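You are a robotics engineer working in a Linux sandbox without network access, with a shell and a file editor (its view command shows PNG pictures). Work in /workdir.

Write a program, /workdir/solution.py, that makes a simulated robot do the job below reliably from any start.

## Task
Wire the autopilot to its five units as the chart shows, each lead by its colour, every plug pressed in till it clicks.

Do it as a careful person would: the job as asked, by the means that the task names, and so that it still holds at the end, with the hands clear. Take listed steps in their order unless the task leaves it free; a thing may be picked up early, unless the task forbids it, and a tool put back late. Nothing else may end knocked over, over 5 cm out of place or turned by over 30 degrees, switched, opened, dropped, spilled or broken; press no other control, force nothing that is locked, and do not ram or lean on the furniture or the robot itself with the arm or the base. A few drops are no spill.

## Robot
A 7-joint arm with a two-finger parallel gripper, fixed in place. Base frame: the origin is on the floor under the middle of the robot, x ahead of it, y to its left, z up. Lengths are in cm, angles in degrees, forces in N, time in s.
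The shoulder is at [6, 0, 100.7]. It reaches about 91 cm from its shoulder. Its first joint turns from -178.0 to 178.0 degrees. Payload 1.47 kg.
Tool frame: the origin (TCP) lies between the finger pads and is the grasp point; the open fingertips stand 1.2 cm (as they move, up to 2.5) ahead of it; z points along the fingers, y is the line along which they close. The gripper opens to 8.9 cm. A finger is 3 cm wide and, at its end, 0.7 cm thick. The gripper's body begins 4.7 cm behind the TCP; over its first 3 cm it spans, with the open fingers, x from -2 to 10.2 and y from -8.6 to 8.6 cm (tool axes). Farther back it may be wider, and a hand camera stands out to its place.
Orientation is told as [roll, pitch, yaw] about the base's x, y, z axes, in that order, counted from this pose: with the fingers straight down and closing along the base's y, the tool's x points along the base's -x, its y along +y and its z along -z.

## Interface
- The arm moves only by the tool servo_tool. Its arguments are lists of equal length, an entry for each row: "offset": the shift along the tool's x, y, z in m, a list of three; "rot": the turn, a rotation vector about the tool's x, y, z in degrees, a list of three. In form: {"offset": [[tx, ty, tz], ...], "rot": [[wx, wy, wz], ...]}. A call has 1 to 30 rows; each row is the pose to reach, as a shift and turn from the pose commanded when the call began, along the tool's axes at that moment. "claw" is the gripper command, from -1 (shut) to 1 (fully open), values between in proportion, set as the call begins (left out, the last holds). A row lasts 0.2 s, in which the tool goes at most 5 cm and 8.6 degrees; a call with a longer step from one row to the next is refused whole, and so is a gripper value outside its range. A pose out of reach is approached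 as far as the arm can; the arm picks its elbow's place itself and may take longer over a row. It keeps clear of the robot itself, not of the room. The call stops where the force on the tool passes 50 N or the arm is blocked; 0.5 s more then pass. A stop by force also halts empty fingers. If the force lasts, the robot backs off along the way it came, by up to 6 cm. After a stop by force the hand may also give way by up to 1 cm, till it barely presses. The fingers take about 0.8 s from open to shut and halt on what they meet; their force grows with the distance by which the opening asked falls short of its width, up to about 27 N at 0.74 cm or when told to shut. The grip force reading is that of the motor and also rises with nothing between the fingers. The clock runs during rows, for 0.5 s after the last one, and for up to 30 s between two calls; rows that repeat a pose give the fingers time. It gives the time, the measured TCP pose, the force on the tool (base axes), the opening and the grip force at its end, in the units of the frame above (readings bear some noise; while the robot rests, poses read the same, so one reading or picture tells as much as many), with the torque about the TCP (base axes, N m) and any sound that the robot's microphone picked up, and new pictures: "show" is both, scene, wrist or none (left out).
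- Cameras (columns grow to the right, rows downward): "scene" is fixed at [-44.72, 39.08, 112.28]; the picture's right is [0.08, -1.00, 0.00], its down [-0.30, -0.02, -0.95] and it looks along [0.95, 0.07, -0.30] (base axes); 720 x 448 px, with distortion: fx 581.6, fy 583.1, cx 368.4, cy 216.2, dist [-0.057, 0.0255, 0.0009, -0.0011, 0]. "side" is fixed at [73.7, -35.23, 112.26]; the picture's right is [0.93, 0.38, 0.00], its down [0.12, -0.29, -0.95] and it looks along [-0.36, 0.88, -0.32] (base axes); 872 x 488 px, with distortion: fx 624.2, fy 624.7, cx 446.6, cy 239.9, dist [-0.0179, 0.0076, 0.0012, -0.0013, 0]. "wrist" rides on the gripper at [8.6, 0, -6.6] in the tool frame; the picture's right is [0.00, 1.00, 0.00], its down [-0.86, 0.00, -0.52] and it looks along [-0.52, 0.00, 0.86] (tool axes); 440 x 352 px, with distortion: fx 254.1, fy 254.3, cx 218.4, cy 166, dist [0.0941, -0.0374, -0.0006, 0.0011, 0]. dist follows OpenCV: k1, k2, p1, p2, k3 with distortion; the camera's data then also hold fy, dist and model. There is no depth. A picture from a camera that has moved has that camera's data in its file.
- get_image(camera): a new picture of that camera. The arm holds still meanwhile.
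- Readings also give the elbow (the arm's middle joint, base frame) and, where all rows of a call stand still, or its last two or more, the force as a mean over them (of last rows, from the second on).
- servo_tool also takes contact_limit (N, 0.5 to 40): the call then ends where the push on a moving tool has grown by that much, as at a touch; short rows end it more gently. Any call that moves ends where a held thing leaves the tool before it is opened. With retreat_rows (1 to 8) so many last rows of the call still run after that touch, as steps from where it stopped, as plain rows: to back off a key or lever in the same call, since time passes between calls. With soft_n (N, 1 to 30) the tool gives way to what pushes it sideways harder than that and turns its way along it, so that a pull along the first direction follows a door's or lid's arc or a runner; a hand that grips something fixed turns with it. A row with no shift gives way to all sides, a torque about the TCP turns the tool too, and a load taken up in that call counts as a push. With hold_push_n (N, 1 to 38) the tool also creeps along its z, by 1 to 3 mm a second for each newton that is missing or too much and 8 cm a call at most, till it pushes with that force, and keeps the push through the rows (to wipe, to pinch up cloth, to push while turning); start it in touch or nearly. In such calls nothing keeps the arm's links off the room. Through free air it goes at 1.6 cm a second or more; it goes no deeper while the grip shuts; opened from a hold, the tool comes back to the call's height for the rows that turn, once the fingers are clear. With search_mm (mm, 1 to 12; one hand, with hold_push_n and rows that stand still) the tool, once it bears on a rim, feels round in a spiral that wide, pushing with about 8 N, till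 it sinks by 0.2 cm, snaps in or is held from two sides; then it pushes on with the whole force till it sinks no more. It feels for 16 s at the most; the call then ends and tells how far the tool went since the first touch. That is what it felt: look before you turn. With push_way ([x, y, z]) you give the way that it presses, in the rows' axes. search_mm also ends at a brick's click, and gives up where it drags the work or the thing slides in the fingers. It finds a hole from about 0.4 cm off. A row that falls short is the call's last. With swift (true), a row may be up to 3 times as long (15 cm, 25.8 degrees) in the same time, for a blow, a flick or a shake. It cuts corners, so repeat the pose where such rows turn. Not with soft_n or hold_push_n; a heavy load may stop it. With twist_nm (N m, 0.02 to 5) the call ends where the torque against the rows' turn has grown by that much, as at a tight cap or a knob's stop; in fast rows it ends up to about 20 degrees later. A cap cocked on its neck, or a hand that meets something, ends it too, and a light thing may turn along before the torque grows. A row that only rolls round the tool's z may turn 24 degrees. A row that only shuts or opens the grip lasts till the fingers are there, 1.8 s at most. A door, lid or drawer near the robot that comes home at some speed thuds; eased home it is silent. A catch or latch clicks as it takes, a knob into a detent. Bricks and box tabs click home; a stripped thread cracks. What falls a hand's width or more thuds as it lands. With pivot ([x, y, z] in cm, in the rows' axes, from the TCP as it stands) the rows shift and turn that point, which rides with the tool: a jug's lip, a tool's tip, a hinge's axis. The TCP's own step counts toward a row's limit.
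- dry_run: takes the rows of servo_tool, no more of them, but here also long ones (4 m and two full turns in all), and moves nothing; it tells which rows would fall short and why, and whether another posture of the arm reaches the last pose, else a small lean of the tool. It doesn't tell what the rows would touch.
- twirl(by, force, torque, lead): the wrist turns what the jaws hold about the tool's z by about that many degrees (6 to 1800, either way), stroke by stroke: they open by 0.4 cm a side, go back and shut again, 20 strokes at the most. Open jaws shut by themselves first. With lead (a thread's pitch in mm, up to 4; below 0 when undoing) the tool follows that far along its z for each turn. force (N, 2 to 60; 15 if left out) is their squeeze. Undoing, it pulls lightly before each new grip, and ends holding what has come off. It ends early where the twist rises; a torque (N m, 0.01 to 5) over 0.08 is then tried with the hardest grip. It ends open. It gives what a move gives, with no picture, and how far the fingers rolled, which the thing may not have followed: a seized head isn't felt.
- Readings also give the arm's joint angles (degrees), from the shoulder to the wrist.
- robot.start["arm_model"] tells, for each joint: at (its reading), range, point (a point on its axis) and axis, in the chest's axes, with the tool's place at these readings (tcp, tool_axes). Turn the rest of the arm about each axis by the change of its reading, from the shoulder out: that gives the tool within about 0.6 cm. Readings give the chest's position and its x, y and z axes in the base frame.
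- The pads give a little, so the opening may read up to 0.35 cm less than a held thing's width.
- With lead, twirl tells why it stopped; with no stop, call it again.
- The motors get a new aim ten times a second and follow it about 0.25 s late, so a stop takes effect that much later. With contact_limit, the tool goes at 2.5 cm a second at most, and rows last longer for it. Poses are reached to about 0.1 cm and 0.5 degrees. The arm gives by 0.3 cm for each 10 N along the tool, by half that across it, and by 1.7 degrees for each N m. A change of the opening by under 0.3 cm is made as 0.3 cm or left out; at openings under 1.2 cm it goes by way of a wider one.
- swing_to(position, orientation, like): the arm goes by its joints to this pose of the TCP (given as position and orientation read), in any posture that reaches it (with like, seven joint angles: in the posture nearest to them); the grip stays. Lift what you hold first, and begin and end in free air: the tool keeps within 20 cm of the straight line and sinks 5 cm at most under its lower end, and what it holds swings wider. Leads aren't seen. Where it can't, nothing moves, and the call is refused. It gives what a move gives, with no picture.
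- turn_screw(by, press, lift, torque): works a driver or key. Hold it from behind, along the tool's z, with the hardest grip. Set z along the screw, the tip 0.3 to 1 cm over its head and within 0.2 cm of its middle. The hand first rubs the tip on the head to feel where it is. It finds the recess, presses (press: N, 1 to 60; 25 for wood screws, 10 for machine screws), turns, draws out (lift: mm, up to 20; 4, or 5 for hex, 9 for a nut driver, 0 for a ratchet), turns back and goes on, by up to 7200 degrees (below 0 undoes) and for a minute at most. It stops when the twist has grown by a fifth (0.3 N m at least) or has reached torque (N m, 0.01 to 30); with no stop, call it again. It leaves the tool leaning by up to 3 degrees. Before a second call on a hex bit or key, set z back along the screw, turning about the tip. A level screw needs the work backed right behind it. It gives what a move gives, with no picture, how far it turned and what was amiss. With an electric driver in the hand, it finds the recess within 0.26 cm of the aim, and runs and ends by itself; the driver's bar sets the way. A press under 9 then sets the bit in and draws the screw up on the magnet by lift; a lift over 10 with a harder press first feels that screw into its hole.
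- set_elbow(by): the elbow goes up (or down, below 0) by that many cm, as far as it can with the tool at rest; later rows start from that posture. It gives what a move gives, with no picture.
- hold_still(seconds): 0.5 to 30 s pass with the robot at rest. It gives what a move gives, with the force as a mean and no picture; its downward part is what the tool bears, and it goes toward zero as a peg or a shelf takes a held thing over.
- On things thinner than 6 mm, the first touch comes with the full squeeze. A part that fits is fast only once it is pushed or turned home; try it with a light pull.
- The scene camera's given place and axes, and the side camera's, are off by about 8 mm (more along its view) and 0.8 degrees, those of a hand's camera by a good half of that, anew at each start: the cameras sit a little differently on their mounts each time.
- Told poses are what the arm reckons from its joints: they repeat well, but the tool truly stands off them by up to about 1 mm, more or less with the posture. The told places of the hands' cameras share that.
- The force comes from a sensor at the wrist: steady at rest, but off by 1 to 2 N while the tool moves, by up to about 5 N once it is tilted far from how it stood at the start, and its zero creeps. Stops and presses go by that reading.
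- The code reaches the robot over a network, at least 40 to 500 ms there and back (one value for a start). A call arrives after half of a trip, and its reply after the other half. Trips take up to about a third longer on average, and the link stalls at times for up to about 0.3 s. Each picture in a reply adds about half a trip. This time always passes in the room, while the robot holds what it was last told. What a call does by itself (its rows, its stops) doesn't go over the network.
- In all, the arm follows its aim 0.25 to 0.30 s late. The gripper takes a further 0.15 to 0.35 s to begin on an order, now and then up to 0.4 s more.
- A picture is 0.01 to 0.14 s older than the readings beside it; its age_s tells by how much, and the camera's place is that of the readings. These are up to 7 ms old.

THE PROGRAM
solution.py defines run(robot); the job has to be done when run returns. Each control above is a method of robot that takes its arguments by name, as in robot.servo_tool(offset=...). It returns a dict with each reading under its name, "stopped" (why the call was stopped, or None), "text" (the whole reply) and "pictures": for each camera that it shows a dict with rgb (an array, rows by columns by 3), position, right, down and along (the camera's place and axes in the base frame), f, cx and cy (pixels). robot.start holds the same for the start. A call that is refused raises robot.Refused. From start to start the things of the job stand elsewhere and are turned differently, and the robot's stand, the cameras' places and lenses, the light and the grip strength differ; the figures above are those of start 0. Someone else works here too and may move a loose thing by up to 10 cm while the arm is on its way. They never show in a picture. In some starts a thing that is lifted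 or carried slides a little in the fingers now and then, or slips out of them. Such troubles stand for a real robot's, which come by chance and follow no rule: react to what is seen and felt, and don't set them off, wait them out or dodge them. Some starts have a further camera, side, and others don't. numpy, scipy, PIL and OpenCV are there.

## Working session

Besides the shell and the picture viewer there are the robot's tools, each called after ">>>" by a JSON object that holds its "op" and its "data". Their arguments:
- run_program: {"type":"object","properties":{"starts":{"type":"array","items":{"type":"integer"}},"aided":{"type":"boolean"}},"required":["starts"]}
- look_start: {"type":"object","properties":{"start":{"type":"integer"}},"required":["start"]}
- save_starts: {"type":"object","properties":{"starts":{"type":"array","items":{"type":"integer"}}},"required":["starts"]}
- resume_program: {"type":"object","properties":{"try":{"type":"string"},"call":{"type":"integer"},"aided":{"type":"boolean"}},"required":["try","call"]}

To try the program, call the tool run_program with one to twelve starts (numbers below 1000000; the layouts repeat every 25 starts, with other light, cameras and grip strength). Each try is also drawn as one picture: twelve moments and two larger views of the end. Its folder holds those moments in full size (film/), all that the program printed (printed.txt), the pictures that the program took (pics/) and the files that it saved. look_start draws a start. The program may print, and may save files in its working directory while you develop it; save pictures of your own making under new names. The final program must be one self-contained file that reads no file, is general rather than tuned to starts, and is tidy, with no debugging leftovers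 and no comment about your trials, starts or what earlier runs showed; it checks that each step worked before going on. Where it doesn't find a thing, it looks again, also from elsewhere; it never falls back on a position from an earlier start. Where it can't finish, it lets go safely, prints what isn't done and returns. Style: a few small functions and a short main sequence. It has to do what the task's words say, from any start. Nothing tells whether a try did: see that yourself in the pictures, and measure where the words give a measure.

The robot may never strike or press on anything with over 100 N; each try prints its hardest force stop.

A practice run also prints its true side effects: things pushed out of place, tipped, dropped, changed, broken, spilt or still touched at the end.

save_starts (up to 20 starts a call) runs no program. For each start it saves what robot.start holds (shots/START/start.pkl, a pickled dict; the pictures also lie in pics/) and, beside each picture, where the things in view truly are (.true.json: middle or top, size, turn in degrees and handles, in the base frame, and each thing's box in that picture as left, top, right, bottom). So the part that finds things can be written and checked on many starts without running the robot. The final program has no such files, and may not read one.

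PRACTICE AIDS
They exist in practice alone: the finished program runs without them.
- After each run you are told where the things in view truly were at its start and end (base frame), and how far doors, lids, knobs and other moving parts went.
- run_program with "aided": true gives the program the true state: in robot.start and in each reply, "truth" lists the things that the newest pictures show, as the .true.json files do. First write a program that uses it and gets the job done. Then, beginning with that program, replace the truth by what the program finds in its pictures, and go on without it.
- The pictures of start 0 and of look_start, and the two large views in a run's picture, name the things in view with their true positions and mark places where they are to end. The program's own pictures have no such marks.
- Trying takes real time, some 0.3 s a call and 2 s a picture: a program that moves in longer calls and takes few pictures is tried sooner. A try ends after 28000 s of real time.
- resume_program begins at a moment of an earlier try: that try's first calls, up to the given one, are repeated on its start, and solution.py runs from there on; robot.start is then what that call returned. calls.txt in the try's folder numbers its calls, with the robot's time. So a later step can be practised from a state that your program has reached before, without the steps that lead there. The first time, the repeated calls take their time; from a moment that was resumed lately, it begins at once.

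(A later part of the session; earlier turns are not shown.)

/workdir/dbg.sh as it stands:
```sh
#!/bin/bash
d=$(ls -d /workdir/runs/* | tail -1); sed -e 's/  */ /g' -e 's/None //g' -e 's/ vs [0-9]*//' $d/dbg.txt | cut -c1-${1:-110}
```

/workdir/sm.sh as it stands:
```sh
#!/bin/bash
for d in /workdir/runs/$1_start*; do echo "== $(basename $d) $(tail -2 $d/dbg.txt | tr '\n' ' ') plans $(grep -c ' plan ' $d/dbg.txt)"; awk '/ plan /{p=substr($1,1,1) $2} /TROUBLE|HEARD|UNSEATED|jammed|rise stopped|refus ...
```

```bash
cd /workdir && ./sm.sh 041; sed -e 's/  */ /g' -e 's/None //g' -e 's/ vs [0-9]*//' runs/041_start213/dbg.txt | cut -c1-150
```

```text
== 041_start213    HEARD thud 1261.3   TROUBLE the arm was stopped: the held thing left the tool; the commanded pose is now the measured one t 1261.3  plans 13
r0:HEARD thud x1;r0:arm was stopped: the x1;r1:UNSEATED r0 x1;y0:HEARD pop x1;y0:plug did not click x1;y1:plug is out of x2;
== 041_start218 All five leads are wired. t 4419.1  plans 46
b0:grip missed the plug x2;b0:is in the way x11;b0:pin did not find x1;b0:plug is not where x3;b0:rise x2;b1:HEARD pop x1;b1:HEARD thud x1;b1:UNSEATED b0 x1;b1:pin did not find x1;
== 041_start219 All five leads are wired. t 1654.5  plans 13
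b0:pin did not find x1;b1:refused x1;w1:plug did not click x1;
== 041_start223 All five leads are wired. t 4076.0  plans 38
b0:HEARD pop x1;b0:HEARD thud x1;b0:HEARD thud, x1;b0:UNSEATED r1 x1;b0:is in the way x1;b0:jammed x3;b0:pin did not find x2;b0:plug did not click x1;b0:plug has shifted in x1;b1:HEARD pop x2;b1:HEARD pop, x1;b1:UNSEATED b0 x2;b1:UNSEATED b1 x1;b1:arm was stopped: the x1;b1:plug has shifted in x1;b1:plug is not where x1;b1:refused x1;b1:rise x1;g0:arm was stopped: the x1;r0:HEARD pop x1;r1:HEARD pop x1;r1:UNSEATED b0 x1;r1:grip missed the plug x6;r1:plug did not click x2;r1:plug is out of x2;
board 8 0.08 [137.47 133.02 113.46] [38.4 20.1 73.02]
yellow 0 plan c23 g2 a60B b-1 w1.7 at[-27 10] y5 dip-0 roll0 rest[0 0] y-98 move none t 86.2 n 18
 ready 0.96 0.97 [-0. -0.01 -0.06] true[-0.02 0.03 0.17] tilt 90
 grip 1.68 [0.04 0.03 0. ] true[-0.02 -0. 0.17] tilt 90
 then c22 g2 a60B b-1 w1.7 at[-27 10] y5 dip-0 roll0 rest[0 0] y-101
 hover 1.71 true[-0.05 -0.02 0.24] tilt 0
 felt 3 [0.48 0.2 ] [0.17 0.3 ] False
 press 22 False [0.14 0.33 1.43] [-1.3, 0.9, 1.9] stopped in row 12
 press 25 False [0.17 0.38 1.34] [-0.7, 1.2, 1.2] stopped in row 13
 press 27 False [0.12 0.24 1.11] [-0.8, 0.0, 0.8] stopped in row 15
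 press 29 False [0.03 0.16 0.76] [0.2, -0.4, 29.8] None
 failed true[ 0.16 0.03 -0.18] tilt 3
 TROUBLE the plug did not click t 194.6
 put c11 g2 a60B b-1 w1.7 at[-27 10] y5 dip-0 roll0 rest[-27 15] y60
yellow 0 plan c21 g3 a60B b1 w1.7 at[-27 14] y50 dip8 roll27 rest[-2 0] y-69 move none t 249.2 n 26
 ready 0.94 0.96 [-0. -0.03 0.07] true[-0.02 0.1 0.11] tilt 84
 grip 1.71 [0.02 0.01 0.01] true[-0.07 -0.02 0.13] tilt 82
 then c22 g3 a60B b1 w1.7 at[-27 14] y50 dip8 roll27 rest[-2 0] y10
 hover 1.68 true[-0.09 -0.04 0.2 ] tilt 1
 felt 2 [ 0.14 -0.62] [ 0.02 -0.03] False
 press 22 True [-0.05 -0.09 0.07] [-0.2, 0.1, 1.7] stopped in row 16
yellow 1 plan none move none t 363.5 n 33
 TROUBLE the plug is out of reach t 363.5
yellow 1 plan none move none t 400.5 n 37
 TROUBLE the plug is out of reach t 400.5
 UNPLUG
yellow 0 plan c17 g0 a60B b1 w1.7 at[0 9] y0 dip90 roll0 rest[-2 0] y48 move none t 400.5 n 37
 grip 1.68 [ 0.01 -0.02 0.02] true[-0.05 -0.04 -0.03] tilt 0
 then c15 g0 a60B b1 w1.7 at[0 9] y0 dip90 roll0 rest[-2 0] y-10
 HEARD pop 434.7
 hover 1.68 true[0. 0.03 0.08] tilt 4
 felt 2 [ 0.07 -0.51] [0.11 0.06] False
 press 22 True [0.03 0.02 0.02] [-0.4, -1.1, 16.4] None
yellow 1 plan c8 g3 a28A b0 w1.2 at[-2 -3] y-90 dip0 roll-0 move none t 504.9 n 43
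 ready 0.9 0.95 [ 0. -0.07 -0.15] true[-0.07 0.02 0.21] tilt 90
 grip 1.19 [-0.05 -0.01 -0.01] true[0.03 0.01 0.21] tilt 90
 then c7 g3 a28A b0 w1.2 at[-2 -3] y-88 dip-0 roll-0
 wind 108.0 [16. 90.] 13.0
 hover 1.19 true[ 0.04 -0.04 0.3 ] tilt 0
 felt 2 [ 0.22 -0.03] [ 0.07 -0.01] False
 press 22 True [ 0.13 -0.04 0.2 ] [-1.1, -2.8, 17.6] None
 seats y0 0/0.0/0.33 y1 0/-0.2/0.24
blue 0 plan c13 g3 a60B b1 w1.7 at[-25 6] y10 dip-0 roll0 rest[-31 14] y-98 move none t 604.8 n 50
 ready 0.96 0.97 [ 0. -0.02 -0.12] true[-0.02 -0.01 0.18] tilt 90
 grip 1.71 [0.04 0.04 0.05] true[-0.02 0.03 0.24] tilt 90
 then c13 g3 a60B b1 w1.7 at[-25 6] y9 dip-0 roll0 rest[-31 14] y84
 hover 1.71 true[-0.02 -0.01 0.3 ] tilt 2
 felt 2 [0.28 0.09] [ 0.02 -0.02] False
 press 22 True [-0. -0.1 0.19] [0.4, 0.1, 1.9] stopped in row 16
blue 1 plan c20 g4 a60B b-1 w1.7 at[-29 14] y174 dip0 roll-0 move none t 721.4 n 57
 ready 0.96 0.99 [0. 0.08 0.05] true[ 0.08 -0.09 -0.01] tilt 90
 grip 1.71 [-0. -0.01 -0.04] true[-0.01 -0.08 -0.01] tilt 90
 then c20 g4 a60B b-1 w1.7 at[-29 14] y173 dip0 roll-0
 wind 77.0 [ 32. -77.] 15.0
 hover 1.71 true[ 0.06 0.03 -0.03] tilt 1
 felt 2 [-0.03 -0.22] [0.04 0.05] False
 press 22 True [ 0.02 -0.08 -0.12] [-0.4, -1.4, 23.6] None
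 seats b0 0/-0.1/0.36 b1 0/-0.1/0.36 y0 0/-0.1/0.31 y1 0/-0.1/0.26
green 0 plan c6 g0 a14A b-1 w1.2 at[26 6] y-169 dip-0 roll-0 rest[34 5] y-17 move none t 815.7 n 64
 ready 0.94 0.99 [ 0. 0.02 -0.19] true[-0.02 0.02 0.23] tilt 90
 grip 1.15 [-0. 0.02 -0.05] true[-0.02 0.1 0.15] tilt 90
 then c6 g0 a14A b-1 w1.2 at[26 6] y-169 dip-0 roll-0 rest[34 5] y-97
 hover 1.15 true[-0.04 0.1 0.18] tilt 3
 felt 3 [ 0.14 -0.7 ] [ 0.24 -0.03] False
 press 22 True [ 0.21 -0.05 -0.09] [-1.2, -1.3, -0.9] stopped in row 16
green 1 plan c8 g2 a19A b1 w1.2 at[25 8] y-22 dip0 roll0 move none t 927.4 n 71
 ready 0.89 0.9 [-0. -0.05 -0.16] true[-0.02 -0.06 0.34] tilt 87
 grip 1.12 [0.01 0.02 0.02] true[-0.02 -0.04 0.34] tilt 87
 then c7 g2 a19A b1 w1.2 at[25 8] y-22 dip0 roll0
 wind 107.0 [-55. 107.] 15.0
 hover 1.12 true[-0.02 -0. 0.33] tilt 3
 felt 6 [ 0.25 -0.48] [-0.06 -0.07] False
 press 22 True [ 0.01 0.01 -0.03] [0.0, -2.3, 22.1] None
 seats b1 0/0.0/0.34 g0 0/-0.1/0.34 g1 0/0.0/0.37 y0 0/0.0/0.33 y1 0/0.0/0.23
red 0 plan c12 g2 a60B b1 w1.2 at[-26 -4] y12 dip-0 roll0 rest[-31 6] y59 move none t 1043.1 n 78
 ready 0.94 0.97 [-0. 0.03 -0.03] true[-0.02 -0.04 0.12] tilt 90
 grip 1.19 [ 0.01 0.02 -0.01] true[-0.02 -0.06 0.12] tilt 90
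 then c11 g2 a60B b1 w1.2 at[-26 -4] y12 dip-0 roll0 rest[-31 6] y-2
 hover 1.19 true[-0.07 -0.03 0.04] tilt 0
 felt 2 [ 0.04 -0.16] [0.06 0.05] False
 press 22 True [ 0.04 0.06 -0.33] [-1.3, -2.1, 18.4] None
red 1 plan none move c2 g0 a0A b1 w1.2 at[-27 3] y146 dip-0 roll-0 rest[-31 6] y150 t 1151.2 n 85
 ready 0.95 0.99 [-0. 0.01 -0.08] true[-0.02 0.05 0.07] tilt 90
 grip 1.12 [ 0.05 -0.01 -0.04] true[-0.02 -0.06 0.09] tilt 90
 put c1 g0 a0A b1 w1.2 at[-27 3] y146 dip-0 roll-0 rest[-31 6] y150
 wind 8.0 [-8. -0.] 17.0
 UNSEATED r0 0/0.5/0.35
red 0 plan c13 g2 a14A b-1 w1.2 at[-31 6] y146 dip-0 roll-0 rest[-31 6] y-98 move none t 1223.7 n 91
 ready 0.92 0.97 [-0. 0.02 -0.16] true[-0.02 0.03 0.16] tilt 90
 grip 1.12 [ 0.01 -0. -0.06] true[-0.02 0.03 0.16] tilt 90
 then c12 g2 a14A b-1 w1.2 at[-31 6] y146 dip-0 roll-0 rest[-31 6] y39
 HEARD thud 1261.3
 TROUBLE the arm was stopped: the held thing left the tool; the commanded pose is now the measured one t 1261.3
```

```bash
cd /workdir && sed -e 's/  */ /g' -e 's/None //g' -e 's/ vs [0-9]*//' runs/041_start218/dbg.txt | cut -c1-140 | grep -v -e '^ wind' -e '^ then' | awk '/^blue 0 plan/{f=1} f' | head -150
```

```text
blue 0 plan c11 g4 a55B b1 w1.7 at[-23 6] y5 dip-0 roll-0 rest[-31 14] y-149 move none t 486.8 n 46
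 ready 0.96 0.98 [0. 0.04 0.01] true[-0.01 0.08 0.09] tilt 90
 grip 1.68 [ 0. -0.04 -0. ] true[-0.01 -0.02 0.11] tilt 90
 hover 1.72 true[ 0.03 -0.03 0.06] tilt 0
 felt [ 0.05 -0.11 0.05 -0.09 -0.12 -0.16 -0.28 -0.14 0.04 0.06 0.02 0.03 0.04 0.04 0.05 0.03 0.03 0.05 0.03 0.02 0.06 0.01 0.03 0.03 0.05 0
 0.02 0.03 0.04 0.01 0.04]
 TROUBLE the pin did not find the hole t 781.3
 put c9 g4 a55B b1 w1.7 at[-23 6] y5 dip-0 roll-0 rest[-23 1] y5
blue 0 plan c11 g5 a50B b0 w1.7 at[-31 12] y106 dip-0 roll-0 rest[-31 14] y131 move none t 839.2 n 53
 ready 0.98 1.0 [ 0. -0.01 -0.04] true[-0.01 -0.03 0.01] tilt 90
 grip 1.68 [ 0.04 0.01 -0.02] true[-0.01 -0.03 0.01] tilt 90
 hover 1.72 true[ 0. -0.04 0.07] tilt 0
 felt 16 [ 0.02 -0.2 ] [-0.17 -0.12] False
 press 22 True [-0.2 -0.18 -0.08] [0.2, -0.5, 20.1] None
blue 1 plan c10 g1 a60B b1 w1.7 at[-17 12] y-19 dip67 roll13 move none t 1064.3 n 60
 grip 1.75 [-0. 0.01 -0.06] true[-0.12 -0.09 0.41] tilt 20
 hover 1.72 true[-0.04 0.02 0.46] tilt 2
 felt [0.47 0.39 0.32 0.44 0.48 0.46 0.47 0.29 0.46 0.47 0.47 0.47 0.48 0.47 0.47 0.46 0.47 0.48 0.48 0.47 0.48 0.45 0.46 0.47 0.47 0.46 0.4
 TROUBLE the pin did not find the hole t 1339.5
 put c7 g1 a60B b1 w1.7 at[-17 12] y-19 dip67 roll13 rest[-31 14] y150
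 HEARD pop 1355.4
 HEARD thud 1376.0
blue 1 plan c26 g20 a60B b1 w1.7 at[-40 7] y167 dip16 roll-3 move none t 1390.5 n 66
 ready 0.94 0.99 [ 0. -0.06 -0.01] true[ 0.04 -0.11 0.06] tilt 77
 grip 1.72 [ 0.08 -0.04 0.04] true[0.09 0.03 0.22] tilt 73
 hover 1.72 true[ 0.08 -0.05 0.3 ] tilt 1
 felt 2 [ 0.25 -0.05] [0.02 0.01] False
 press 22 True [-0.03 -0.03 0.2 ] [0.8, 0.6, 2.0] stopped in row 16
 UNSEATED b0 4/0.5/0.17
 seats b0 4/0.5/0.17 b1 0/0.0/0.43 y0 0/0.0/0.39 y1 0/0.0/0.31
blue 0 plan none move c30 g21 a40B b1 w1.7 at[-19 2] y101 dip4 roll-25 rest[-23 2] y180 t 1485.8 n 73
 ready 0.84 1.0 [ 0. 0.08 -0.05] true[ 0. -0.08 0.07] tilt 90
 blocked [ 0. -0.03 -1.61] [0.6, 1.2, 1.4] None
 TROUBLE something is in the way of the fingers t 1513.5
blue 0 plan none move c41 g31 a40B b1 w1.7 at[-19 2] y100 dip5 roll-19 rest[-23 2] y180 t 1550.5 n 79
 ready 0.86 1.0 [ 0. 0.08 -0.09] true[ 0.06 -0.05 0. ] tilt 90
 blocked [-0.02 -0.02 -1.62] [0.9, 1.8, 1.5] None
 TROUBLE something is in the way of the fingers t 1579.1
blue 0 plan none move c24 g17 a-25B b1 w1.7 at[-19 2] y98 dip12 roll-16 rest[-23 2] y180 t 1619.7 n 85
 ready 0.9 0.9 [ 0. -0.06 -0.16] true[-0.04 -0.01 0.19] tilt 90
 blocked [-0.04 0.06 -1.37] [-0.5, 0.9, 0.0] None
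 TROUBLE something is in the way of the fingers t 1645.4
blue 0 plan none move c27 g21 a10B b1 w1.7 at[-18 1] y88 dip18 roll-12 rest[-23 2] y180 t 1685.0 n 91
 ready 0.7 0.87 [-0. -0.1 -0.06] true[-0.04 -0.01 0.13] tilt 90
 grip 0.23 [ 0.02 -0.43 -0.81] true[-0.06 0.22 0.08] tilt 90
 TROUBLE the grip missed the plug t 1714.3
blue 0 plan none move c32 g24 a40B b1 w1.7 at[-19 1] y95 dip14 roll-12 rest[-23 2] y180 t 1753.6 n 97
 ready 0.89 0.99 [ 0. 0.14 -0.06] true[-0.06 -0. -0.02] tilt 74
 grip 1.82 [ 0.25 -0.12 -0.36] true[-0.17 0.29 -0.1 ] tilt 79
 put c31 g24 a40B b1 w1.7 at[-18 1] y93 dip15 roll-12 rest[-23 2] y180
 FORCE at 50 N (the 1783.1 [-18. -1. 5.]
blue 0 plan none move c22 g15 a-20B b1 w1.2 at[-18 1] y88 dip16 roll16 rest[-23 2] y180 t 1818.4 n 103
 ready 0.79 0.83 [ 0. 0.04 -0.26] true[ 0.02 -0.04 0.38] tilt 90
 blocked [ 0.02 -0.01 -1.56] [-0.4, 1.2, 0.2] None
 TROUBLE something is in the way of the fingers t 1843.8
blue 0 plan none move c41 g34 a30B b1 w1.2 at[-18 0] y89 dip15 roll8 rest[-23 2] y180 t 1885.0 n 109
 ready 0.85 0.98 [0. 0.01 0.01] true[-0.01 0.01 0.16] tilt 90
 grip 0.0 [ 0.11 -0.09 -0.36] true[-0.13 0.01 0.48] tilt 90
 TROUBLE the grip missed the plug t 1916.7
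blue 0 plan none move c49 g42 a-30B b1 w1.2 at[-18 0] y82 dip0 roll0 rest[-23 2] y180 t 1954.2 n 115
 ready 0.84 0.9 [-0. 0.45 -0.5 ] true[ 0.14 -0.46 0.51] tilt 90
 grip 1.35 [ 0.13 -0.15 -0.57] true[ 0.43 -0.3 0.03] tilt 89
 put c48 g42 a-29B b1 w1.7 at[-18 0] y80 dip0 roll0 rest[-23 2] y180
green 0 plan c8 g1 a14A b-1 w1.2 at[24 11] y171 dip-0 roll-0 rest[26 11] y-53 move none t 2010.2 n 117
 ready 0.93 0.99 [ 0. -0.05 -0.08] true[-0.01 -0.03 0.1 ] tilt 90
 grip 1.19 [-0.03 -0.01 0. ] true[-0.01 -0.05 0.1 ] tilt 91
 hover 1.16 true[ 0.04 -0.01 0.17] tilt 1
 felt 6 [ 0.12 -0.73] [-0.11 -0.03] False
 press 22 True [-0.05 -0.06 0.01] [0.8, -0.3, 20.2] None
green 1 plan c7 g2 a19A b1 w1.2 at[29 13] y5 dip-0 roll0 move none t 2134.5 n 124
 ready 0.93 0.98 [-0. -0. -0.07] true[-0.01 0.08 0.16] tilt 90
 grip 1.12 [-0.04 -0.02 -0.01] true[-0.01 0.05 0.16] tilt 90
 hover 1.12 true[-0.01 -0.01 0.13] tilt 1
 felt 3 [ 0.11 -0.54] [0.02 0.03] False
 press 22 True [ 0. -0.05 -0.06] [1.8, 1.8, 12.9] None
 seats b1 0/0.1/0.39 g0 0/-0.1/0.39 g1 0/-0.1/0.45 y0 0/0.0/0.37 y1 0/-0.1/0.27
red 0 plan c6 g0 a14A b1 w1.2 at[-30 -1] y14 dip-0 roll0 rest[-31 6] y113 move none t 2239.0 n 131
 ready 0.91 0.94 [-0. 0.04 -0.08] true[-0.01 0.1 0.14] tilt 90
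 grip 1.16 [ 0.01 -0.03 0.01] true[-0.01 0.06 0.14] tilt 90
 hover 1.16 true[-0.06 0. 0.06] tilt 1
 felt 2 [ 0.01 -0.36] [-0.09 -0.02] False
 press 22 True [-0.13 0.03 -0.25] [-0.8, 3.2, 0.3] stopped in row 16
red 1 plan c6 g0 a35A b-0 w1.2 at[-27 5] y172 dip17 roll-0 move none t 2343.9 n 138
 ready 0.86 0.93 [-0. -0.05 -0.1 ] true[ 0.09 -0.05 0.01] tilt 73
 grip 1.12 [0.01 0.02 0.04] true[ 0.09 -0.03 0.01] tilt 74
 hover 1.12 true[0.07 0.02 0.16] tilt 1
 felt 2 [ 0.07 -0.34] [-0.05 -0.02] False
 press 22 True [-0.06 -0.05 0.06] [0.5, -0.8, 2.4] stopped in row 16
 seats b1 0/-0.1/0.42 r0 0/0.0/0.39 r1 0/-0.1/0.40 y0 0/-0.1/0.37 y1 0/0.0/0.32
white 0 plan c6 g0 a14A b0 w1.2 at[30 0] y159 dip-0 roll-0 rest[25 9] y2 move none t 2443.5 n 145
 ready 0.93 0.94 [ 0. -0.02 0.14] true[-0.01 -0.08 -0.01] tilt 90
 grip 1.16 [-0.02 -0.01 -0.06] true[-0.01 -0.09 -0.01] tilt 91
 hover 1.16 true[ 0.02 -0.08 -0.02] tilt 2
 felt 6 [-0.03 -0.86] [-0.13 0. ] False
 press 22 True [-0.08 -0.06 -0.23] [0.6, 0.7, 1.3] stopped in row 16
white 1 plan none move c3 g1 a-0B b0 w1.2 at[29 11] y29 dip0 roll0 rest[31 6] y30 t 2573.2 n 152
 ready 0.87 0.86 [-0. 0.1 -0.16] true[-0.01 -0.04 0.09] tilt 90
 grip 1.12 [-0. 0.01 0.02] true[-0.01 0.04 0.12] tilt 89
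 put c3 g1 a0B b0 w1.2 at[29 11] y28 dip0 roll0 rest[31 6] y30
white 1 plan c7 g0 a14A b1 w1.2 at[32 6] y5 dip-0 roll0 move none t 2648.1 n 158
 ready 0.81 0.86 [-0. -0.07 -0.05] true[-0.01 0.13 0.02] tilt 90
 grip 1.12 [-0.03 -0.01 -0.01] true[-0.01 0.03 -0.04] tilt 90
 hover 1.12 true[-0.03 -0.03 0. ] tilt 0
 felt 2 [-0.03 -0.89] [-0.02 -0.12] False
 press 22 True [-0.06 -0.14 -0.26] [1.2, 0.7, 1.1] stopped in row 16
 seats b1 0/-0.1/0.41 g0 0/-0.1/0.39 g1 0/-0.1/0.43 r1 0/-0.1/0.34 w0 0/-0.2/0.45 w1 0/0.0/0.33 y0 0/-0.1/0.41 y1 0/-0.1/0.28
 seats b1 0/-0.1/0.42 g0 0/-0.1/0.40 g1 0/-0.2/0.47 r0 0/-0.1/0.40 r1 0/-0.1/0.39 w1 0/-0.1/0.33 y0 0/-0.1/0.36 y1 0/-0.1/0.29
blue 0 plan none move c14 g4 a-20B b1 w1.2 at[-21 2] y138 dip18 roll40 rest[-23 2] y180 t 2771.5 n 169
 ready 0.63 0.62 [-0. -0.38 0.39] true[ 0. 0.06 -0.23] tilt 88
 TROUBLE the plug is not where it was seen t 2786.9
blue 0 plan none move c19 g9 a-5B b1 w1.2 at[-21 2] y126 dip0 roll-0 rest[-23 2] y180 t 2823.5 n 174
 ready 0.94 0.97 [-0. 0.01 -0.09] true[ 0.04 -0.06 0.03] tilt 88
 blocked [ 0.08 -0.07 -0.57] [0.4, 1.4, 1.6] None
 TROUBLE something is in the way of the fingers t 2844.2
blue 0 plan none move c16 g6 a-20B b1 w1.2 at[-21 2] y129 dip0 roll-0 rest[-23 2] y180 t 2881.1 n 180
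 ready 0.86 0.88 [-0. 0.02 -0.05] true[ 0.04 -0.13 -0.03] tilt 88
 grip 1.19 [ 0. 0.02 -0.06] true[0.14 0.03 0.19] tilt 89
 put c16 g6 a-20B b1 w1.2 at[-21 2] y130 dip0 roll-0 rest[-23 2] y180
blue 0 plan none move c18 g7 a-40B b1 w1.2 at[-22 3] y141 dip0 roll-0 rest[-23 2] y180 t 2951.3 n 186
 ready 0.8 0.9 [-0. 0. -0.21] true[ 0.04 -0.03 0.21] tilt 87
 grip 1.19 [-0.08 0.01 0.03] true[ 0.04 -0.04 0.31] tilt 87
 put c16 g7 a-40B b1 w1.2 at[-21 3] y138 dip0 roll-0 rest[-23 2] y180
blue 0 plan none move c16 g7 a0B b1 w1.2 at[-22 3] y148 dip0 roll0 rest[-23 2] y180 t 3021.8 n 192
 ready 0.95 0.98 [-0. -0.02 -0.04] true[ 0.14 -0.12 0.08] tilt 88
 grip 1.19 [ 0.02 0.08 -0.48] true[ 0.04 -0.07 0.22] tilt 88
 put c16 g7 a0B b1 w1.2 at[-22 3] y149 dip0 roll0 rest[-23 2] y180
blue 0 plan none move c18 g8 a-40B b1 w1.2 at[-22 3] y149 dip0 roll-0 rest[-23 2] y180 t 3088.5 n 198
 ready 0.97 0.97 [-0. 0.14 -0.12] true[ 0.04 -0.18 0.14] tilt 87
 grip 1.19 [ 0.04 -0.06 -0.17] true[ 0.14 -0.04 0.3 ] tilt 87
 put c17 g8 a-40B b1 w1.2 at[-22 3] y149 dip0 roll0 rest[-23 2] y180
blue 0 plan c22 g9 a28A b1 w1.2 at[-23 3] y163 dip0 roll-0 move none t 3157.8 n 204
 ready 0.72 0.86 [0. 0. 0.22] true[ 0.04 -0.01 -0.31] tilt 86
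 blocked [-0.1 -0.1 -0.81] [0.2, -0.1, 2.1] None
 TROUBLE something is in the way of the fingers t 3180.8
 rise stopped 20.0 2.0 stopped in row 1: the force on the tool changed by as much as was aske
blue 0 plan none move c21 g11 a-40B b1 w1.2 at[-23 3] y160 dip0 roll-0 rest[-23 2] y180 t 3218.0 n 210
 ready 0.82 0.91 [-0. -0.07 -0.12] true[0.04 0.02 0.16] tilt 85
 grip 1.19 [ 0.04 -0.01 -0.04] true[0.04 0.03 0.16] tilt 86
 put c20 g11 a-40B b1 w1.2 at[-22 3] y156 dip0 roll-0 rest[-23 2] y180
blue 0 plan c29 g16 a28A b1 w1.2 at[-23 3] y164 dip0 roll-0 move none t 3288.0 n 216
 ready 0.68 0.81 [0. 0.01 0.31] true[ 0.04 -0.02 -0.36] tilt 86
 blocked [-0.04 -0.04 -0.86] [0.2, -0.1, 2.1] None
 TROUBLE something is in the way of the fingers t 3311.4
blue 0 plan none move c22 g12 a-20B b1 w1.2 at[-22 3] y158 dip0 roll-0 rest[-23 2] y180 t 3349.3 n 222
 ready 0.75 0.82 [-0. -0.01 -0.09] true[ 0.04 -0.15 0.09] tilt 86
 grip 1.19 [-0.03 -0.03 -0.06] true[0.04 0.03 0.05] tilt 86
 put c21 g12 a-20B b1 w1.2 at[-22 3] y158 dip0 roll-0 rest[-23 2] y180
blue 0 plan none move c19 g9 a-40A b1 w1.2 at[-23 3] y165 dip0 roll0 rest[-23 2] y180 t 3417.9 n 228
 ready 0.95 1.0 [ 0. -0.03 0.08] true[ 0.04 -0.02 -0.04] tilt 86
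 grip 1.19 [ 0.06 0.01 -0.12] true[0.04 0.04 0.04] tilt 86
```

```bash
cd /workdir && sed -e 's/  */ /g' -e 's/None //g' -e 's/ vs [0-9]*//' runs/041_start223/dbg.txt | cut -c1-130 | grep -v -e '^ ready' -e '^ then' | head -100; grep -B4 -A3 -e TROUBLE runs/041_start219/dbg.txt | sed -e 's/  */ /g' | cut -c1-170
```

```text
board the sockets were not found
board 8 0.09 [148.91 150.95 133.58] [42.01 16.56 73.01]
yellow 0 plan c36 g12 a35A b-1 w1.7 at[-20 16] y-34 dip-0 roll-0 rest[-2 0] y-70 move none t 127.5 n 28
 grip 1.72 [-0.01 0. 0.02] true[-0.01 -0.03 0.07] tilt 90
 hover 1.68 true[-0.05 -0.04 0.06] tilt 1
 felt 2 [ 0.04 -0.72] [-0. -0.04] False
 press 22 True [-0.1 -0.12 -0.07] [1.6, -0.4, 21.2] None
yellow 1 plan c28 g6 a14A b1 w1.7 at[-1 1] y-123 dip0 roll0 move none t 243.1 n 35
 grip 1.68 [-0.01 -0.01 -0.01] true[-0.01 -0.01 0.09] tilt 90
 wind 43.0 [-40. -0.] 12.0
 hover 1.68 true[-0.03 -0.02 0.22] tilt 3
 felt 2 [ 0.16 -0.54] [0.03 0. ] False
 press 22 True [-0.08 -0.08 0.06] [5.2, 0.2, 2.3] stopped in row 16
 seats y0 0/-0.1/0.37 y1 0/0.1/0.25
blue 0 plan c13 g1 a60B b1 w1.7 at[-28 6] y9 dip-0 roll0 rest[-25 21] y81 move none t 341.1 n 42
 grip 1.68 [ 0. 0. -0.01] true[-0.01 -0.01 0.05] tilt 90
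 hover 1.72 true[0.03 0.01 0.13] tilt 6
 felt [ 0.1 -0.08 -0.08 -0.11 0.1 0.07 0.08 0.1 0.08 0.02 -0.1 0.08 0.07 0.1 0.1 0.09 0.06 0.06 0.08 0.08 0.09 0.08 -0.1 0.08 0.07
 0.07 0.05 0.05 0.05 0.06]
 TROUBLE the pin did not find the hole t 591.8
 put c10 g1 a60B b1 w1.7 at[-28 6] y9 dip-0 roll0 rest[-26 8] y9
 HEARD thud, thud 633.7
blue 0 plan c11 g2 a43A b1 w1.2 at[-30 7] y39 dip2 roll32 rest[-34 5] y-11 move none t 652.5 n 49
 grip 1.2 [-0.03 -0.02 0. ] true[ 0.09 0.03 -0.07] tilt 79
 hover 1.2 true[ 0.09 0.02 -0.14] tilt 9
 felt 2 [-0.03 -0.23] [ 0.06 -0.07] False
 press 22 False [ 0.24 -0.17 0.21] [3.6, 2.8, 2.1] stopped in row 14
 press 25 False [ 0.31 -0.26 0.12] [3.3, 2.3, 3.3] stopped in row 12
 press 27 False [ 0.45 -0.34 -0. ] [2.4, 2.9, 3.2] stopped in row 13
 press 29 False [ 0.55 -0.45 -0.49] [4.2, 3.3, 31.0] None
 failed true[ 0.06 -0.02 -0.35] tilt 17
 TROUBLE the plug did not click t 740.3
 put c10 g2 a43A b1 w1.2 at[-30 7] y39 dip1 roll32 rest[-30 11] y39
blue 0 plan c20 g5 a60B b-1 w1.7 at[-33 1] y-104 dip-0 roll-0 rest[-25 21] y-93 move none t 791.0 n 57
 grip 1.68 [ 0.06 -0.05 -0.01] true[-0.01 -0.03 0.11] tilt 90
 hover 1.68 true[-0.07 -0.01 0.11] tilt 0
 felt 2 [ 0.13 -0.15] [ 0.01 -0. ] False
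 press 22 True [-0.07 -0.05 0.06] [1.7, -0.5, 1.7] stopped in row 15
blue 1 plan c22 g12 a60B b1 w1.2 at[-15 8] y87 dip85 roll4 move none t 891.2 n 64
 grip 1.28 [ 0.08 0.13 -0.26] true[0.66 0.14 1.13] tilt 33
 wind 57.0 [42. 13.] 16.0
 HEARD pop 911.5
 FORCE at 50 N (the 922.5 [-3. 2. 9.]
 TROUBLE the arm was stopped: the force on the tool passed its limit at 50 N (the readings are from after the t 922.5
 UNSEATED b0 4/0.4/0.19
blue 0 plan c21 g14 a43A b1 w1.2 at[-5 3] y-17 dip-2 roll-4 rest[-31 14] y177 move none t 952.4 n 69
 jammed 2.08
 jammed 2.08
 jammed 2.04
 grip 1.24 [-0.41 -0.38 -0.49] true[-0.27 -0.04 1.27] tilt 71
 hover 0.28 true[-0.91 0.32 0.85] tilt 35
 felt [-0.64]
 TROUBLE the plug has shifted in the fingers t 1028.6
blue 0 plan none move c35 g32 a20B b-1 w1.2 at[-15 9] y140 dip26 roll9 rest[-25 20] y140 t 1081.3 n 80
 blocked [ 0.05 0.14 -1.01] [-0.5, 0.7, -0.5] None
 TROUBLE something is in the way of the fingers t 1104.6
blue 0 plan c53 g37 a45B b1 w1.7 at[-15 6] y-169 dip-0 roll-0 rest[-27 19] y79 move c33 g28 a-20A b1 w1.7 at[-15 6] y-169 dip-0 ro
 grip 1.72 [-0.02 -0.03 -0.25] true[-0.01 0.03 0.13] tilt 90
 put c31 g28 a-20A b1 w1.7 at[-15 6] y-169 dip-0 roll-0 rest[-25 8] y-169
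 HEARD thud 1209.2
blue 0 plan c11 g6 a43A b-1 w1.2 at[-17 9] y7 dip10 roll23 rest[-31 14] y162 move none t 1242.6 n 96
 grip 1.2 [-0.03 -0.01 0. ] true[ 0.06 0.01 -0.11] tilt 83
 hover 1.2 true[ 0.08 0.03 -0.06] tilt 6
 felt 5 [-0.07 -0.28] [-0.13 0.13] False
 press 22 True [-0.01 0.02 -0.12] [3.5, 2.5, 2.1] stopped in row 15
blue 1 plan c21 g10 a60B b1 w1.7 at[-21 11] y113 dip27 roll-2 move none t 1356.8 n 103
 grip 1.72 [-0.02 -0.04 -0.2 ] true[ 0.03 -0.02 0.13] tilt 62
 wind 84.0 [-33. -77.] 15.0
 refused [ 9. 15. 29. 132. -124. -11. 95.] [ -10. -6. 42. 145. -125. -19. 5.]
 hover 1.72 true[ 0.03 -0.05 0.03] tilt 1
 felt 2 [ 0.08 -0.12] [0. 0.] False
 press 22 True [-0.04 0.03 0.02] [2.1, 0.8, 0.5] stopped in row 15
 HEARD pop 1424.5
 rise stopped 14.0 9.0 stopped in row 1: the force on the tool changed by as much as was aske
 UNSEATED b1 4/0.5/0.21
 seats b0 0/0.0/0.38 b1 4/0.5/0.21 y0 0/0.0/0.35 y1 0/0.1/0.27
blue 1 plan c12 g1 a60B b1 w1.7 at[-8 -2] y-74 dip32 roll25 move none t 1460.4 n 110
 TROUBLE the plug is not where it was seen t 1474.8
blue 1 plan c16 g4 a50B b1 w1.7 at[-9 -4] y-79 dip33 roll18 move none t 1508.2 n 115
 grip 1.76 [ 0.02 -0.05 -0.02] true[ 1.1 -0.32 1.89] tilt 60
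 wind 92.0 [-27. -77.] 16.0
 hover 1.72 true[ 1.08 -0.07 1.09] tilt 5
 felt [0.78]
 TROUBLE the plug has shifted in the fingers t 1548.3
 put c13 g4 a50B b1 w1.7 at[-9 -4] y-79 dip33 roll18 rest[-31 5] y180
 wind 101.0 [-73. 0.] 13.0
 HEARD pop, thud 1580.5
blue 1 plan c23 g5 a60B b1 w1.7 at[-36 1] y174 dip0 roll0 move none t 1592.7 n 122
 grip 1.68 [ 0.03 -0.04 0.01] true[-0.01 0.07 0.12] tilt 90
 wind 77.0 [-19. -77.] 19.0
 hover 1.72 true[-0.06 -0.02 0.2 ] tilt 1
 felt 2 [ 0.14 -0.18] [-0.07 -0.05] False
 press 22 True [-0.08 -0.08 0.07] [2.2, 1.5, -0.4] stopped in row 16
 UNSEATED b0 4/0.7/0.19
 seats b0 4/0.7/0.19 b1 0/0.0/0.40 y0 0/0.0/0.36 y1 0/-0.1/0.26
green 0 plan c5 g0 a14A b-1 w1.2 at[24 6] y-155 dip-0 roll-0 rest[33 -2] y66 move none t 1681.8 n 129
 grip 1.16 [-0.02 -0.03 0. ] true[-0.01 -0.05 0.14] tilt 90
 TROUBLE the arm was stopped: the held thing left the tool; the commanded pose is now the measured one t 1717.8
green 0 plan c12 g0 a14A b1 w1.2 at[25 2] y-147 dip-0 roll-0 rest[28 5] y66 move none t 1748.4 n 135
 grip 1.16 [ 0.02 -0.01 -0.09] true[-0.01 0.09 0.14] tilt 90
 then c11 g6 a43A b1 w1.7 at[-23 6] y2 dip0 roll0 rest[-27 19] y-109
 hover 1.73 true[ 0.03 -0.04 0.32] tilt 16 vs 0
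 felt [ 0.16 0.13 0.08 0.02 -0.06 -0.05 -0.09 -0.1 -0.14 -0.14 -0.15 -0.14 -0.13 -0.16 -0.15 -0.16 -0.17 -0.18 -0.17 -0.17 -0.18 -0.18 -0.19 -0.19 -0.18 -0.19 -0.2 -0.18 
 -0.18 -0.19 -0.2 -0.2 -0.19]
 TROUBLE the pin did not find the hole t 584.1
 put c12 g6 a43A b1 w1.7 at[-23 6] y2 dip0 roll0 rest[-25 4] y57
blue 0 plan c23 g15 a35A b0 w1.7 at[-26 5] y71 dip2 roll10 rest[-27 19] y-55 move none t 640.3 n 39
 ready 0.86 0.98 [ 0. 0.09 -0.29] true[-0.08 -0.05 0.45] tilt 90 vs 88
--
 press 25 False [-0.05 -0.18 -0.21] [-0.5, 0.8, 3.4] stopped in row 16
 press 27 False [-0.02 -0.22 -0.4 ] [0.0, 1.3, 2.9] stopped in row 16
 press 29 False [-0.01 -0.23 -0.43] [-0.9, 0.7, 3.1] stopped in row 14
 failed true[ 0.04 0. -0.11] tilt 3 vs 11
 TROUBLE the plug did not click t 1488.9
 put c9 g1 a14A b1 w1.2 at[35 3] y-9 dip0 roll0 rest[25 9] y50
 wind 128.0 [126. 0.] 14.0
white 1 plan c7 g1 a14A b-1 w1.2 at[25 9] y50 dip0 roll-0 move none t 1542.6 n 102
```

```bash
cd /workdir && grep -B7 -A12 -e 'did not click' runs/041_start219/dbg.txt | sed -e 's/  */ /g' | cut -c1-170; sed -e 's/  */ /g' -e 's/None //g' -e 's/ vs [0-9]*//' runs/041_start223/dbg.txt | cut -c1-130 | grep -v -e '^ ready' -e '^ then' | tail -n +101 | head -120
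```

```text
 hover 1.12 true[-0.29 -0. 0.11] tilt 0 vs 0
 felt 2 [-0. -0.72] [0.08 0.03] False
 press 22 False [ 0.03 -0.04 -0.13] [-1.6, -1.7, 20.4] None
 press 25 False [-0.05 -0.18 -0.21] [-0.5, 0.8, 3.4] stopped in row 16
 press 27 False [-0.02 -0.22 -0.4 ] [0.0, 1.3, 2.9] stopped in row 16
 press 29 False [-0.01 -0.23 -0.43] [-0.9, 0.7, 3.1] stopped in row 14
 failed true[ 0.04 0. -0.11] tilt 3 vs 11
 TROUBLE the plug did not click t 1488.9
 put c9 g1 a14A b1 w1.2 at[35 3] y-9 dip0 roll0 rest[25 9] y50
 wind 128.0 [126. 0.] 14.0
white 1 plan c7 g1 a14A b-1 w1.2 at[25 9] y50 dip0 roll-0 move none t 1542.6 n 102
 ready 0.79 0.74 [-0. 0.03 0.05] true[-0.07 -0.1 0.08] tilt 87 vs 90
 grip 1.12 [ 0.06 0.02 -0.02] true[-0.07 -0.04 0.13] tilt 87 vs 90
 then c7 g1 a14A b-1 w1.2 at[25 9] y50 dip0 roll-0
 wind 125.0 [ -1. 125.] 16.0
 hover 1.12 true[-0.04 0.01 0.14] tilt 2 vs 0
 felt 2 [ 0.04 -0.72] [ 0.03 -0.04] False
 press 22 True [ 0.07 0.02 -0.11] [-1.5, -1.9, 21.9] None
 seats b1 0/0.1/0.38 g0 0/-0.1/0.35 g1 0/-0.3/0.40 r1 0/0.0/0.35 w0 0/-0.1/0.41 w1 0/0.0/0.31 y0 0/0.2/0.37 y1 0/0.0/0.27
 seats b0 0/-0.1/0.39 b1 0/0.0/0.40 g0 0/-0.1/0.37 g1 0/-0.1/0.42 r0 0/0.0/0.40 r1 0/-0.1/0.37 w0 0/-0.1/0.36 w1 0/0.0/0.32 y0 0/0.1/0.34 y1 0/-0.1/0.28
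 hover 1.16 true[0.01 0.04 0.25] tilt 2
 felt 2 [ 0.2 -0.69] [ 0.05 -0.04] False
 press 22 True [-0. -0.06 -0.03] [4.4, -0.3, 22.3] None
green 1 plan c6 g2 a19A b1 w1.2 at[35 7] y-17 dip-0 roll0 move none t 1846.9 n 142
 grip 1.12 [ 0.02 -0. -0.02] true[-0.01 -0.1 0.29] tilt 90
 wind 107.0 [-30. 107.] 18.0
 hover 1.12 true[-0.02 -0.09 0.23] tilt 1
 felt 2 [ 0.21 -0.62] [-0.01 -0.04] False
 press 22 True [-0.02 0.01 -0.3 ] [4.4, 0.1, 21.9] None
 seats b1 0/-0.1/0.38 g0 0/-0.1/0.37 g1 0/-0.1/0.40 y0 0/0.0/0.38 y1 0/0.1/0.27
red 0 plan c12 g1 a14A b-1 w1.2 at[-22 -7] y8 dip-0 roll0 rest[-25 9] y-44 move none t 1931.0 n 149
 grip 1.16 [-0.04 -0.01 -0.06] true[-0.01 0.09 0.1 ] tilt 90
 hover 1.16 true[0.04 0.05 0.12] tilt 2
 felt 2 [ 0.08 -0.25] [0.07 0.01] False
 press 22 True [-0. 0.02 -0.09] [6.8, 3.1, 3.3] stopped in row 16
red 1 plan c9 g0 a14A b1 w1.2 at[-29 10] y115 dip-0 roll-0 move none t 2027.1 n 156
 grip 1.16 [0.03 0.01 0.01] true[-0.01 -0.02 0.13] tilt 90
 wind 127.0 [-25. -35.] 20.0
 hover 1.12 true[ 0.02 -0. 0.22] tilt 1
 felt 2 [ 0.13 -0.19] [-0.03 0.02] False
 press 22 True [-0.01 0.02 -0.02] [6.3, 3.3, 1.3] stopped in row 16
 seats b1 0/0.0/0.38 g1 0/0.0/0.38 r0 0/0.0/0.37 r1 0/-0.1/0.37 y0 0/0.0/0.35 y1 0/0.0/0.30
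white 0 plan c10 g0 a14A b1 w1.2 at[27 -7] y180 dip-0 roll-0 rest[25 9] y-74 move none t 2123.9 n 163
 grip 1.16 [-0.04 0.03 -0.02] true[-0. 0.04 0.02] tilt 90
 hover 1.16 true[0.01 0. 0.11] tilt 2
 felt 2 [ 0.07 -0.81] [ 0.01 -0.06] False
 press 22 True [-0.02 -0.03 -0.2 ] [5.9, 1.4, 1.2] stopped in row 16
white 1 plan none move c2 g0 a0B b-0 w1.2 at[31 11] y49 dip0 roll-0 rest[31 6] y30 t 2218.8 n 170
 grip 1.12 [-0.05 -0. -0.01] true[-0.01 -0.02 0.17] tilt 90
 put c2 g0 a0B b-0 w1.2 at[31 11] y49 dip0 roll-0 rest[31 6] y30
 wind 7.0 [ 7. -0.] 19.0
white 1 plan c5 g0 a14A b1 w1.2 at[32 6] y25 dip-0 roll0 move none t 2283.2 n 176
 grip 1.12 [-0.01 -0.01 -0.04] true[-0.01 0.05 -0. ] tilt 90
 wind 125.0 [ -5. 125.] 17.0
 hover 1.12 true[-0.03 -0.03 -0.02] tilt 0
 felt 2 [-0.02 -0.87] [-0.01 -0.03] False
 press 22 True [-0.02 -0.05 -0.31] [6.8, 3.0, 0.9] stopped in row 16
 seats b1 0/-0.1/0.37 g0 0/-0.1/0.37 g1 0/0.0/0.38 r1 0/0.0/0.33 w0 0/-0.1/0.43 w1 0/0.0/0.33 y0 0/-0.1/0.39 y1 0/0.0/0.27
 seats b1 0/-0.1/0.39 g0 0/-0.2/0.37 g1 0/0.0/0.40 r0 0/-0.1/0.38 r1 0/-0.1/0.35 w0 0/-0.1/0.43 w1 0/-0.1/0.31 y0 0/0.0/0.36 y1 0/
blue 0 plan c19 g1 a14A b1 w1.2 at[-11 2] y122 dip22 roll4 move none t 2387.3 n 187
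 grip 1.2 [ 0. -0.07 -0.03] true[0.08 0.06 0.06] tilt 70
 wind 94.0 [-94. 13.] 16.0
 HEARD pop 2416.8
 hover 1.2 true[-0.01 0.03 0.05] tilt 2
 felt 2 [ 0.06 -0.27] [ 0.04 -0.06] False
 press 22 True [ 0.01 0.02 -0.04] [0.8, -0.4, -0.2] stopped in row 15
 UNSEATED r1 2/0.4/0.24
 seats b0 0/0.0/0.39 b1 0/0.0/0.41 g1 0/0.0/0.41 r0 0/0.2/0.37 r1 2/0.4/0.24 w1 0/-0.1/0.32 y0 0/-0.1/0.37 y1 0/-0.1/0.30
red 1 plan c7 g0 a60B b-0 w1.2 at[-4 -2] y0 dip90 roll0 move none t 2475.9 n 194
 grip 0.0 [-0.03 0.03 -0.02] true[-7.54 -2.14 2.81] tilt 67nan
 TROUBLE the grip missed the plug t 2509.0
red 1 plan none move c17 g12 a30B b-1 w1.2 at[-11 2] y60 dip25 roll-0 rest[-31 6] y150 t 2545.8 n 199
 grip 0.0 [-0.02 0.06 -0.23] true[-0.15 0.28 -0.06] tilt 79
 TROUBLE the grip missed the plug t 2571.3
red 1 plan none move c33 g25 a-10A b-1 w1.2 at[-10 2] y50 dip10 roll-0 rest[-31 6] y150 t 2677.1 n 221
 grip 0.0 [ 0. 0.07 -0.23] true[-0.16 0.22 -0.23] tilt 90
 TROUBLE the grip missed the plug t 2702.4
red 1 plan none move none t 2741.1 n 227
 TROUBLE the plug is out of reach t 2741.1
red 1 plan none move none t 2764.2 n 231
 TROUBLE the plug is out of reach t 2764.2
 UNPLUG
red 0 plan c9 g0 a35A b1 w1.2 at[-15 -3] y0 dip90 roll0 rest[-31 6] y-160 move none t 2770.3 n 231
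 grip 1.16 [-0.04 0.05 -0.05] true[ 0.03 -0.01 -0.39] tilt 1
 HEARD pop 2803.9
 hover 1.16 true[ 0.01 -0.02 -0.44] tilt 0
 felt 6 [-0.45 -0.91] [-0.08 0.01] False
 press 22 True [-0.1 0.05 -0.39] [-0.1, 0.2, -0.4] stopped in row 13
red 1 plan c17 g7 a35A b-1 w1.2 at[-29 5] y-163 dip-0 roll-0 move none t 2889.4 n 237
 grip 0.36 [-0.1 -0.02 -0.21] true[-0.01 0.26 0.51] tilt 90
 TROUBLE the grip missed the plug t 2917.0
red 1 plan c60 g3 a14A b-1 w1.2 at[-29 5] y177 dip-0 roll-0 move c4 g1 a-0A b-1 w1.2 at[-29 5] y177 dip-0 roll-0 rest[-31 6] y150 
 grip 1.12 [ 0.02 0.18 -0.21] true[-0.01 0.03 0.45] tilt 91
 put c3 g1 a-0A b-1 w1.2 at[-29 5] y177 dip-0 roll-0 rest[-31 6] y150
 wind 35.0 [35. -0.] 17.0
red 1 plan c19 g12 a45B b-1 w1.2 at[-31 6] y160 dip-0 roll-0 move none t 3028.9 n 249
 grip 0.28 [-0.02 -0.03 -0.05] true[0.09 0.3 1.35] tilt 94
 TROUBLE the grip missed the plug t 3049.8
red 1 plan c26 g18 a45B b-0 w1.2 at[-31 6] y147 dip-0 roll-0 move none t 3086.6 n 255
 grip 1.12 [-0.07 -0. -0.05] true[ 0.19 0.03 -0.12] tilt 98
 wind 111.0 [ 0. -35.] 16.0
 hover 1.12 true[ 0.19 0.01 -0.18] tilt 8
 felt 5 [-0.26 -0.56] [-0.08 0.3 ] False
 press 22 False [-0.09 0.33 -0.01] [3.9, 2.8, 2.7] stopped in row 14
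 press 25 False [-0.06 0.28 -0.26] [2.7, 2.4, 3.0] stopped in row 13
 press 27 False [-0.05 0.21 -0.49] [3.4, 3.0, 2.1] stopped in row 14
 press 29 False [-0.04 0.18 -0.5 ] [3.1, 2.7, 2.4] stopped in row 12
 failed true[ 0.28 -0.04 -0.66] tilt 4
 TROUBLE the plug did not click t 3181.1
 put none
red 1 plan c15 g8 a43A b1 w1.2 at[-6 -4] y-119 dip30 roll0 move none t 3277.0 n 275
 grip 0.24 [ 0. -0.02 0.02] true[ 0.26 -0.32 1.66] tilt 81
 TROUBLE the grip missed the plug t 3297.4
red 1 plan c28 g5 a14A b1 w1.2 at[-8 -5] y-127 dip35 roll0 move none t 3331.8 n 281
 grip 1.12 [-0.02 0.07 -0.09] true[ 0.88 0.03 -0.24] tilt 84
 wind 130.0 [-130. -65.] 17.0
 hover 1.12 true[ 0.95 -0.01 -0.19] tilt 29
 felt 21 [-0.47 -0.75] [0.51 0.01] False
 press 22 False [ 0.6 0.43 -0.34] [6.0, 1.5, 3.9] stopped in row 15
 press 25 False [ 0.58 0.4 -0.38] [6.6, 2.1, 3.7] stopped in row 11
 press 27 False [ 0.55 0.38 -0.39] [6.5, 1.9, 3.6] stopped in row 11
 press 29 False [ 0.56 0.32 -0.49] [6.4, 1.2, 4.7] stopped in row 13
 failed true[ 1.34 -0. -0.86] tilt 50
 TROUBLE the plug did not click t 3509.2
 put c31 g5 a14A b1 w1.2 at[-8 -5] y-127 dip35 roll0 rest[-25 9] y130
 wind 86.0 [-65. 0.] 14.0
 HEARD pop 3527.8
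 UNSEATED b0 3/0.3/0.20
 seats b0 3/0.3/0.20 b1 0/0.0/0.39 g0 0/-0.1/0.37 g1 0/-0.1/0.39 r0 0/0.0/0.38 w0 0/0.0/0.42 w1 0/0.0/0.32 y0 0/0.0/0.36 y1 0/0.0/
blue 0 plan c22 g9 a14A b-1 w1.2 at[-15 6] y-153 dip-0 roll-30 move none t 3562.5 n 289
 grip 1.2 [ 0.01 0.08 -0.17] true[ 0.64 0. -0.48] tilt 112
 wind 59.0 [59. 13.] 16.0
 hover 1.2 true[ 0.6 0.07 -0.45] tilt 22
 felt [-0.39 -0.38 -0.37 -0.4 -0.41 -0.39 -0.41 -0.43 -0.4 -0.38 -0.39 -0.39 -0.39 -0.38 -0.37 -0.4 -0.38 -0.38 -0.49 -0.45 -0.4 -
 -0.17 -0.16 -0.31 -0.32 -0.22]
 TROUBLE the pin did not find the hole t 3798.0
 put c26 g9 a14A b-1 w1.2 at[-16 6] y-153 dip-0 roll-30 rest[-23 2] y180
 wind 14.0 [14. -0.] 17.0
blue 0 plan c15 g1 a43A b-1 w1.2 at[-22 1] y-147 dip41 roll2 move none t 3851.2 n 296
 grip 1.2 [-0.02 0.03 0.01] true[-0.14 0.01 -0.06] tilt 53
```

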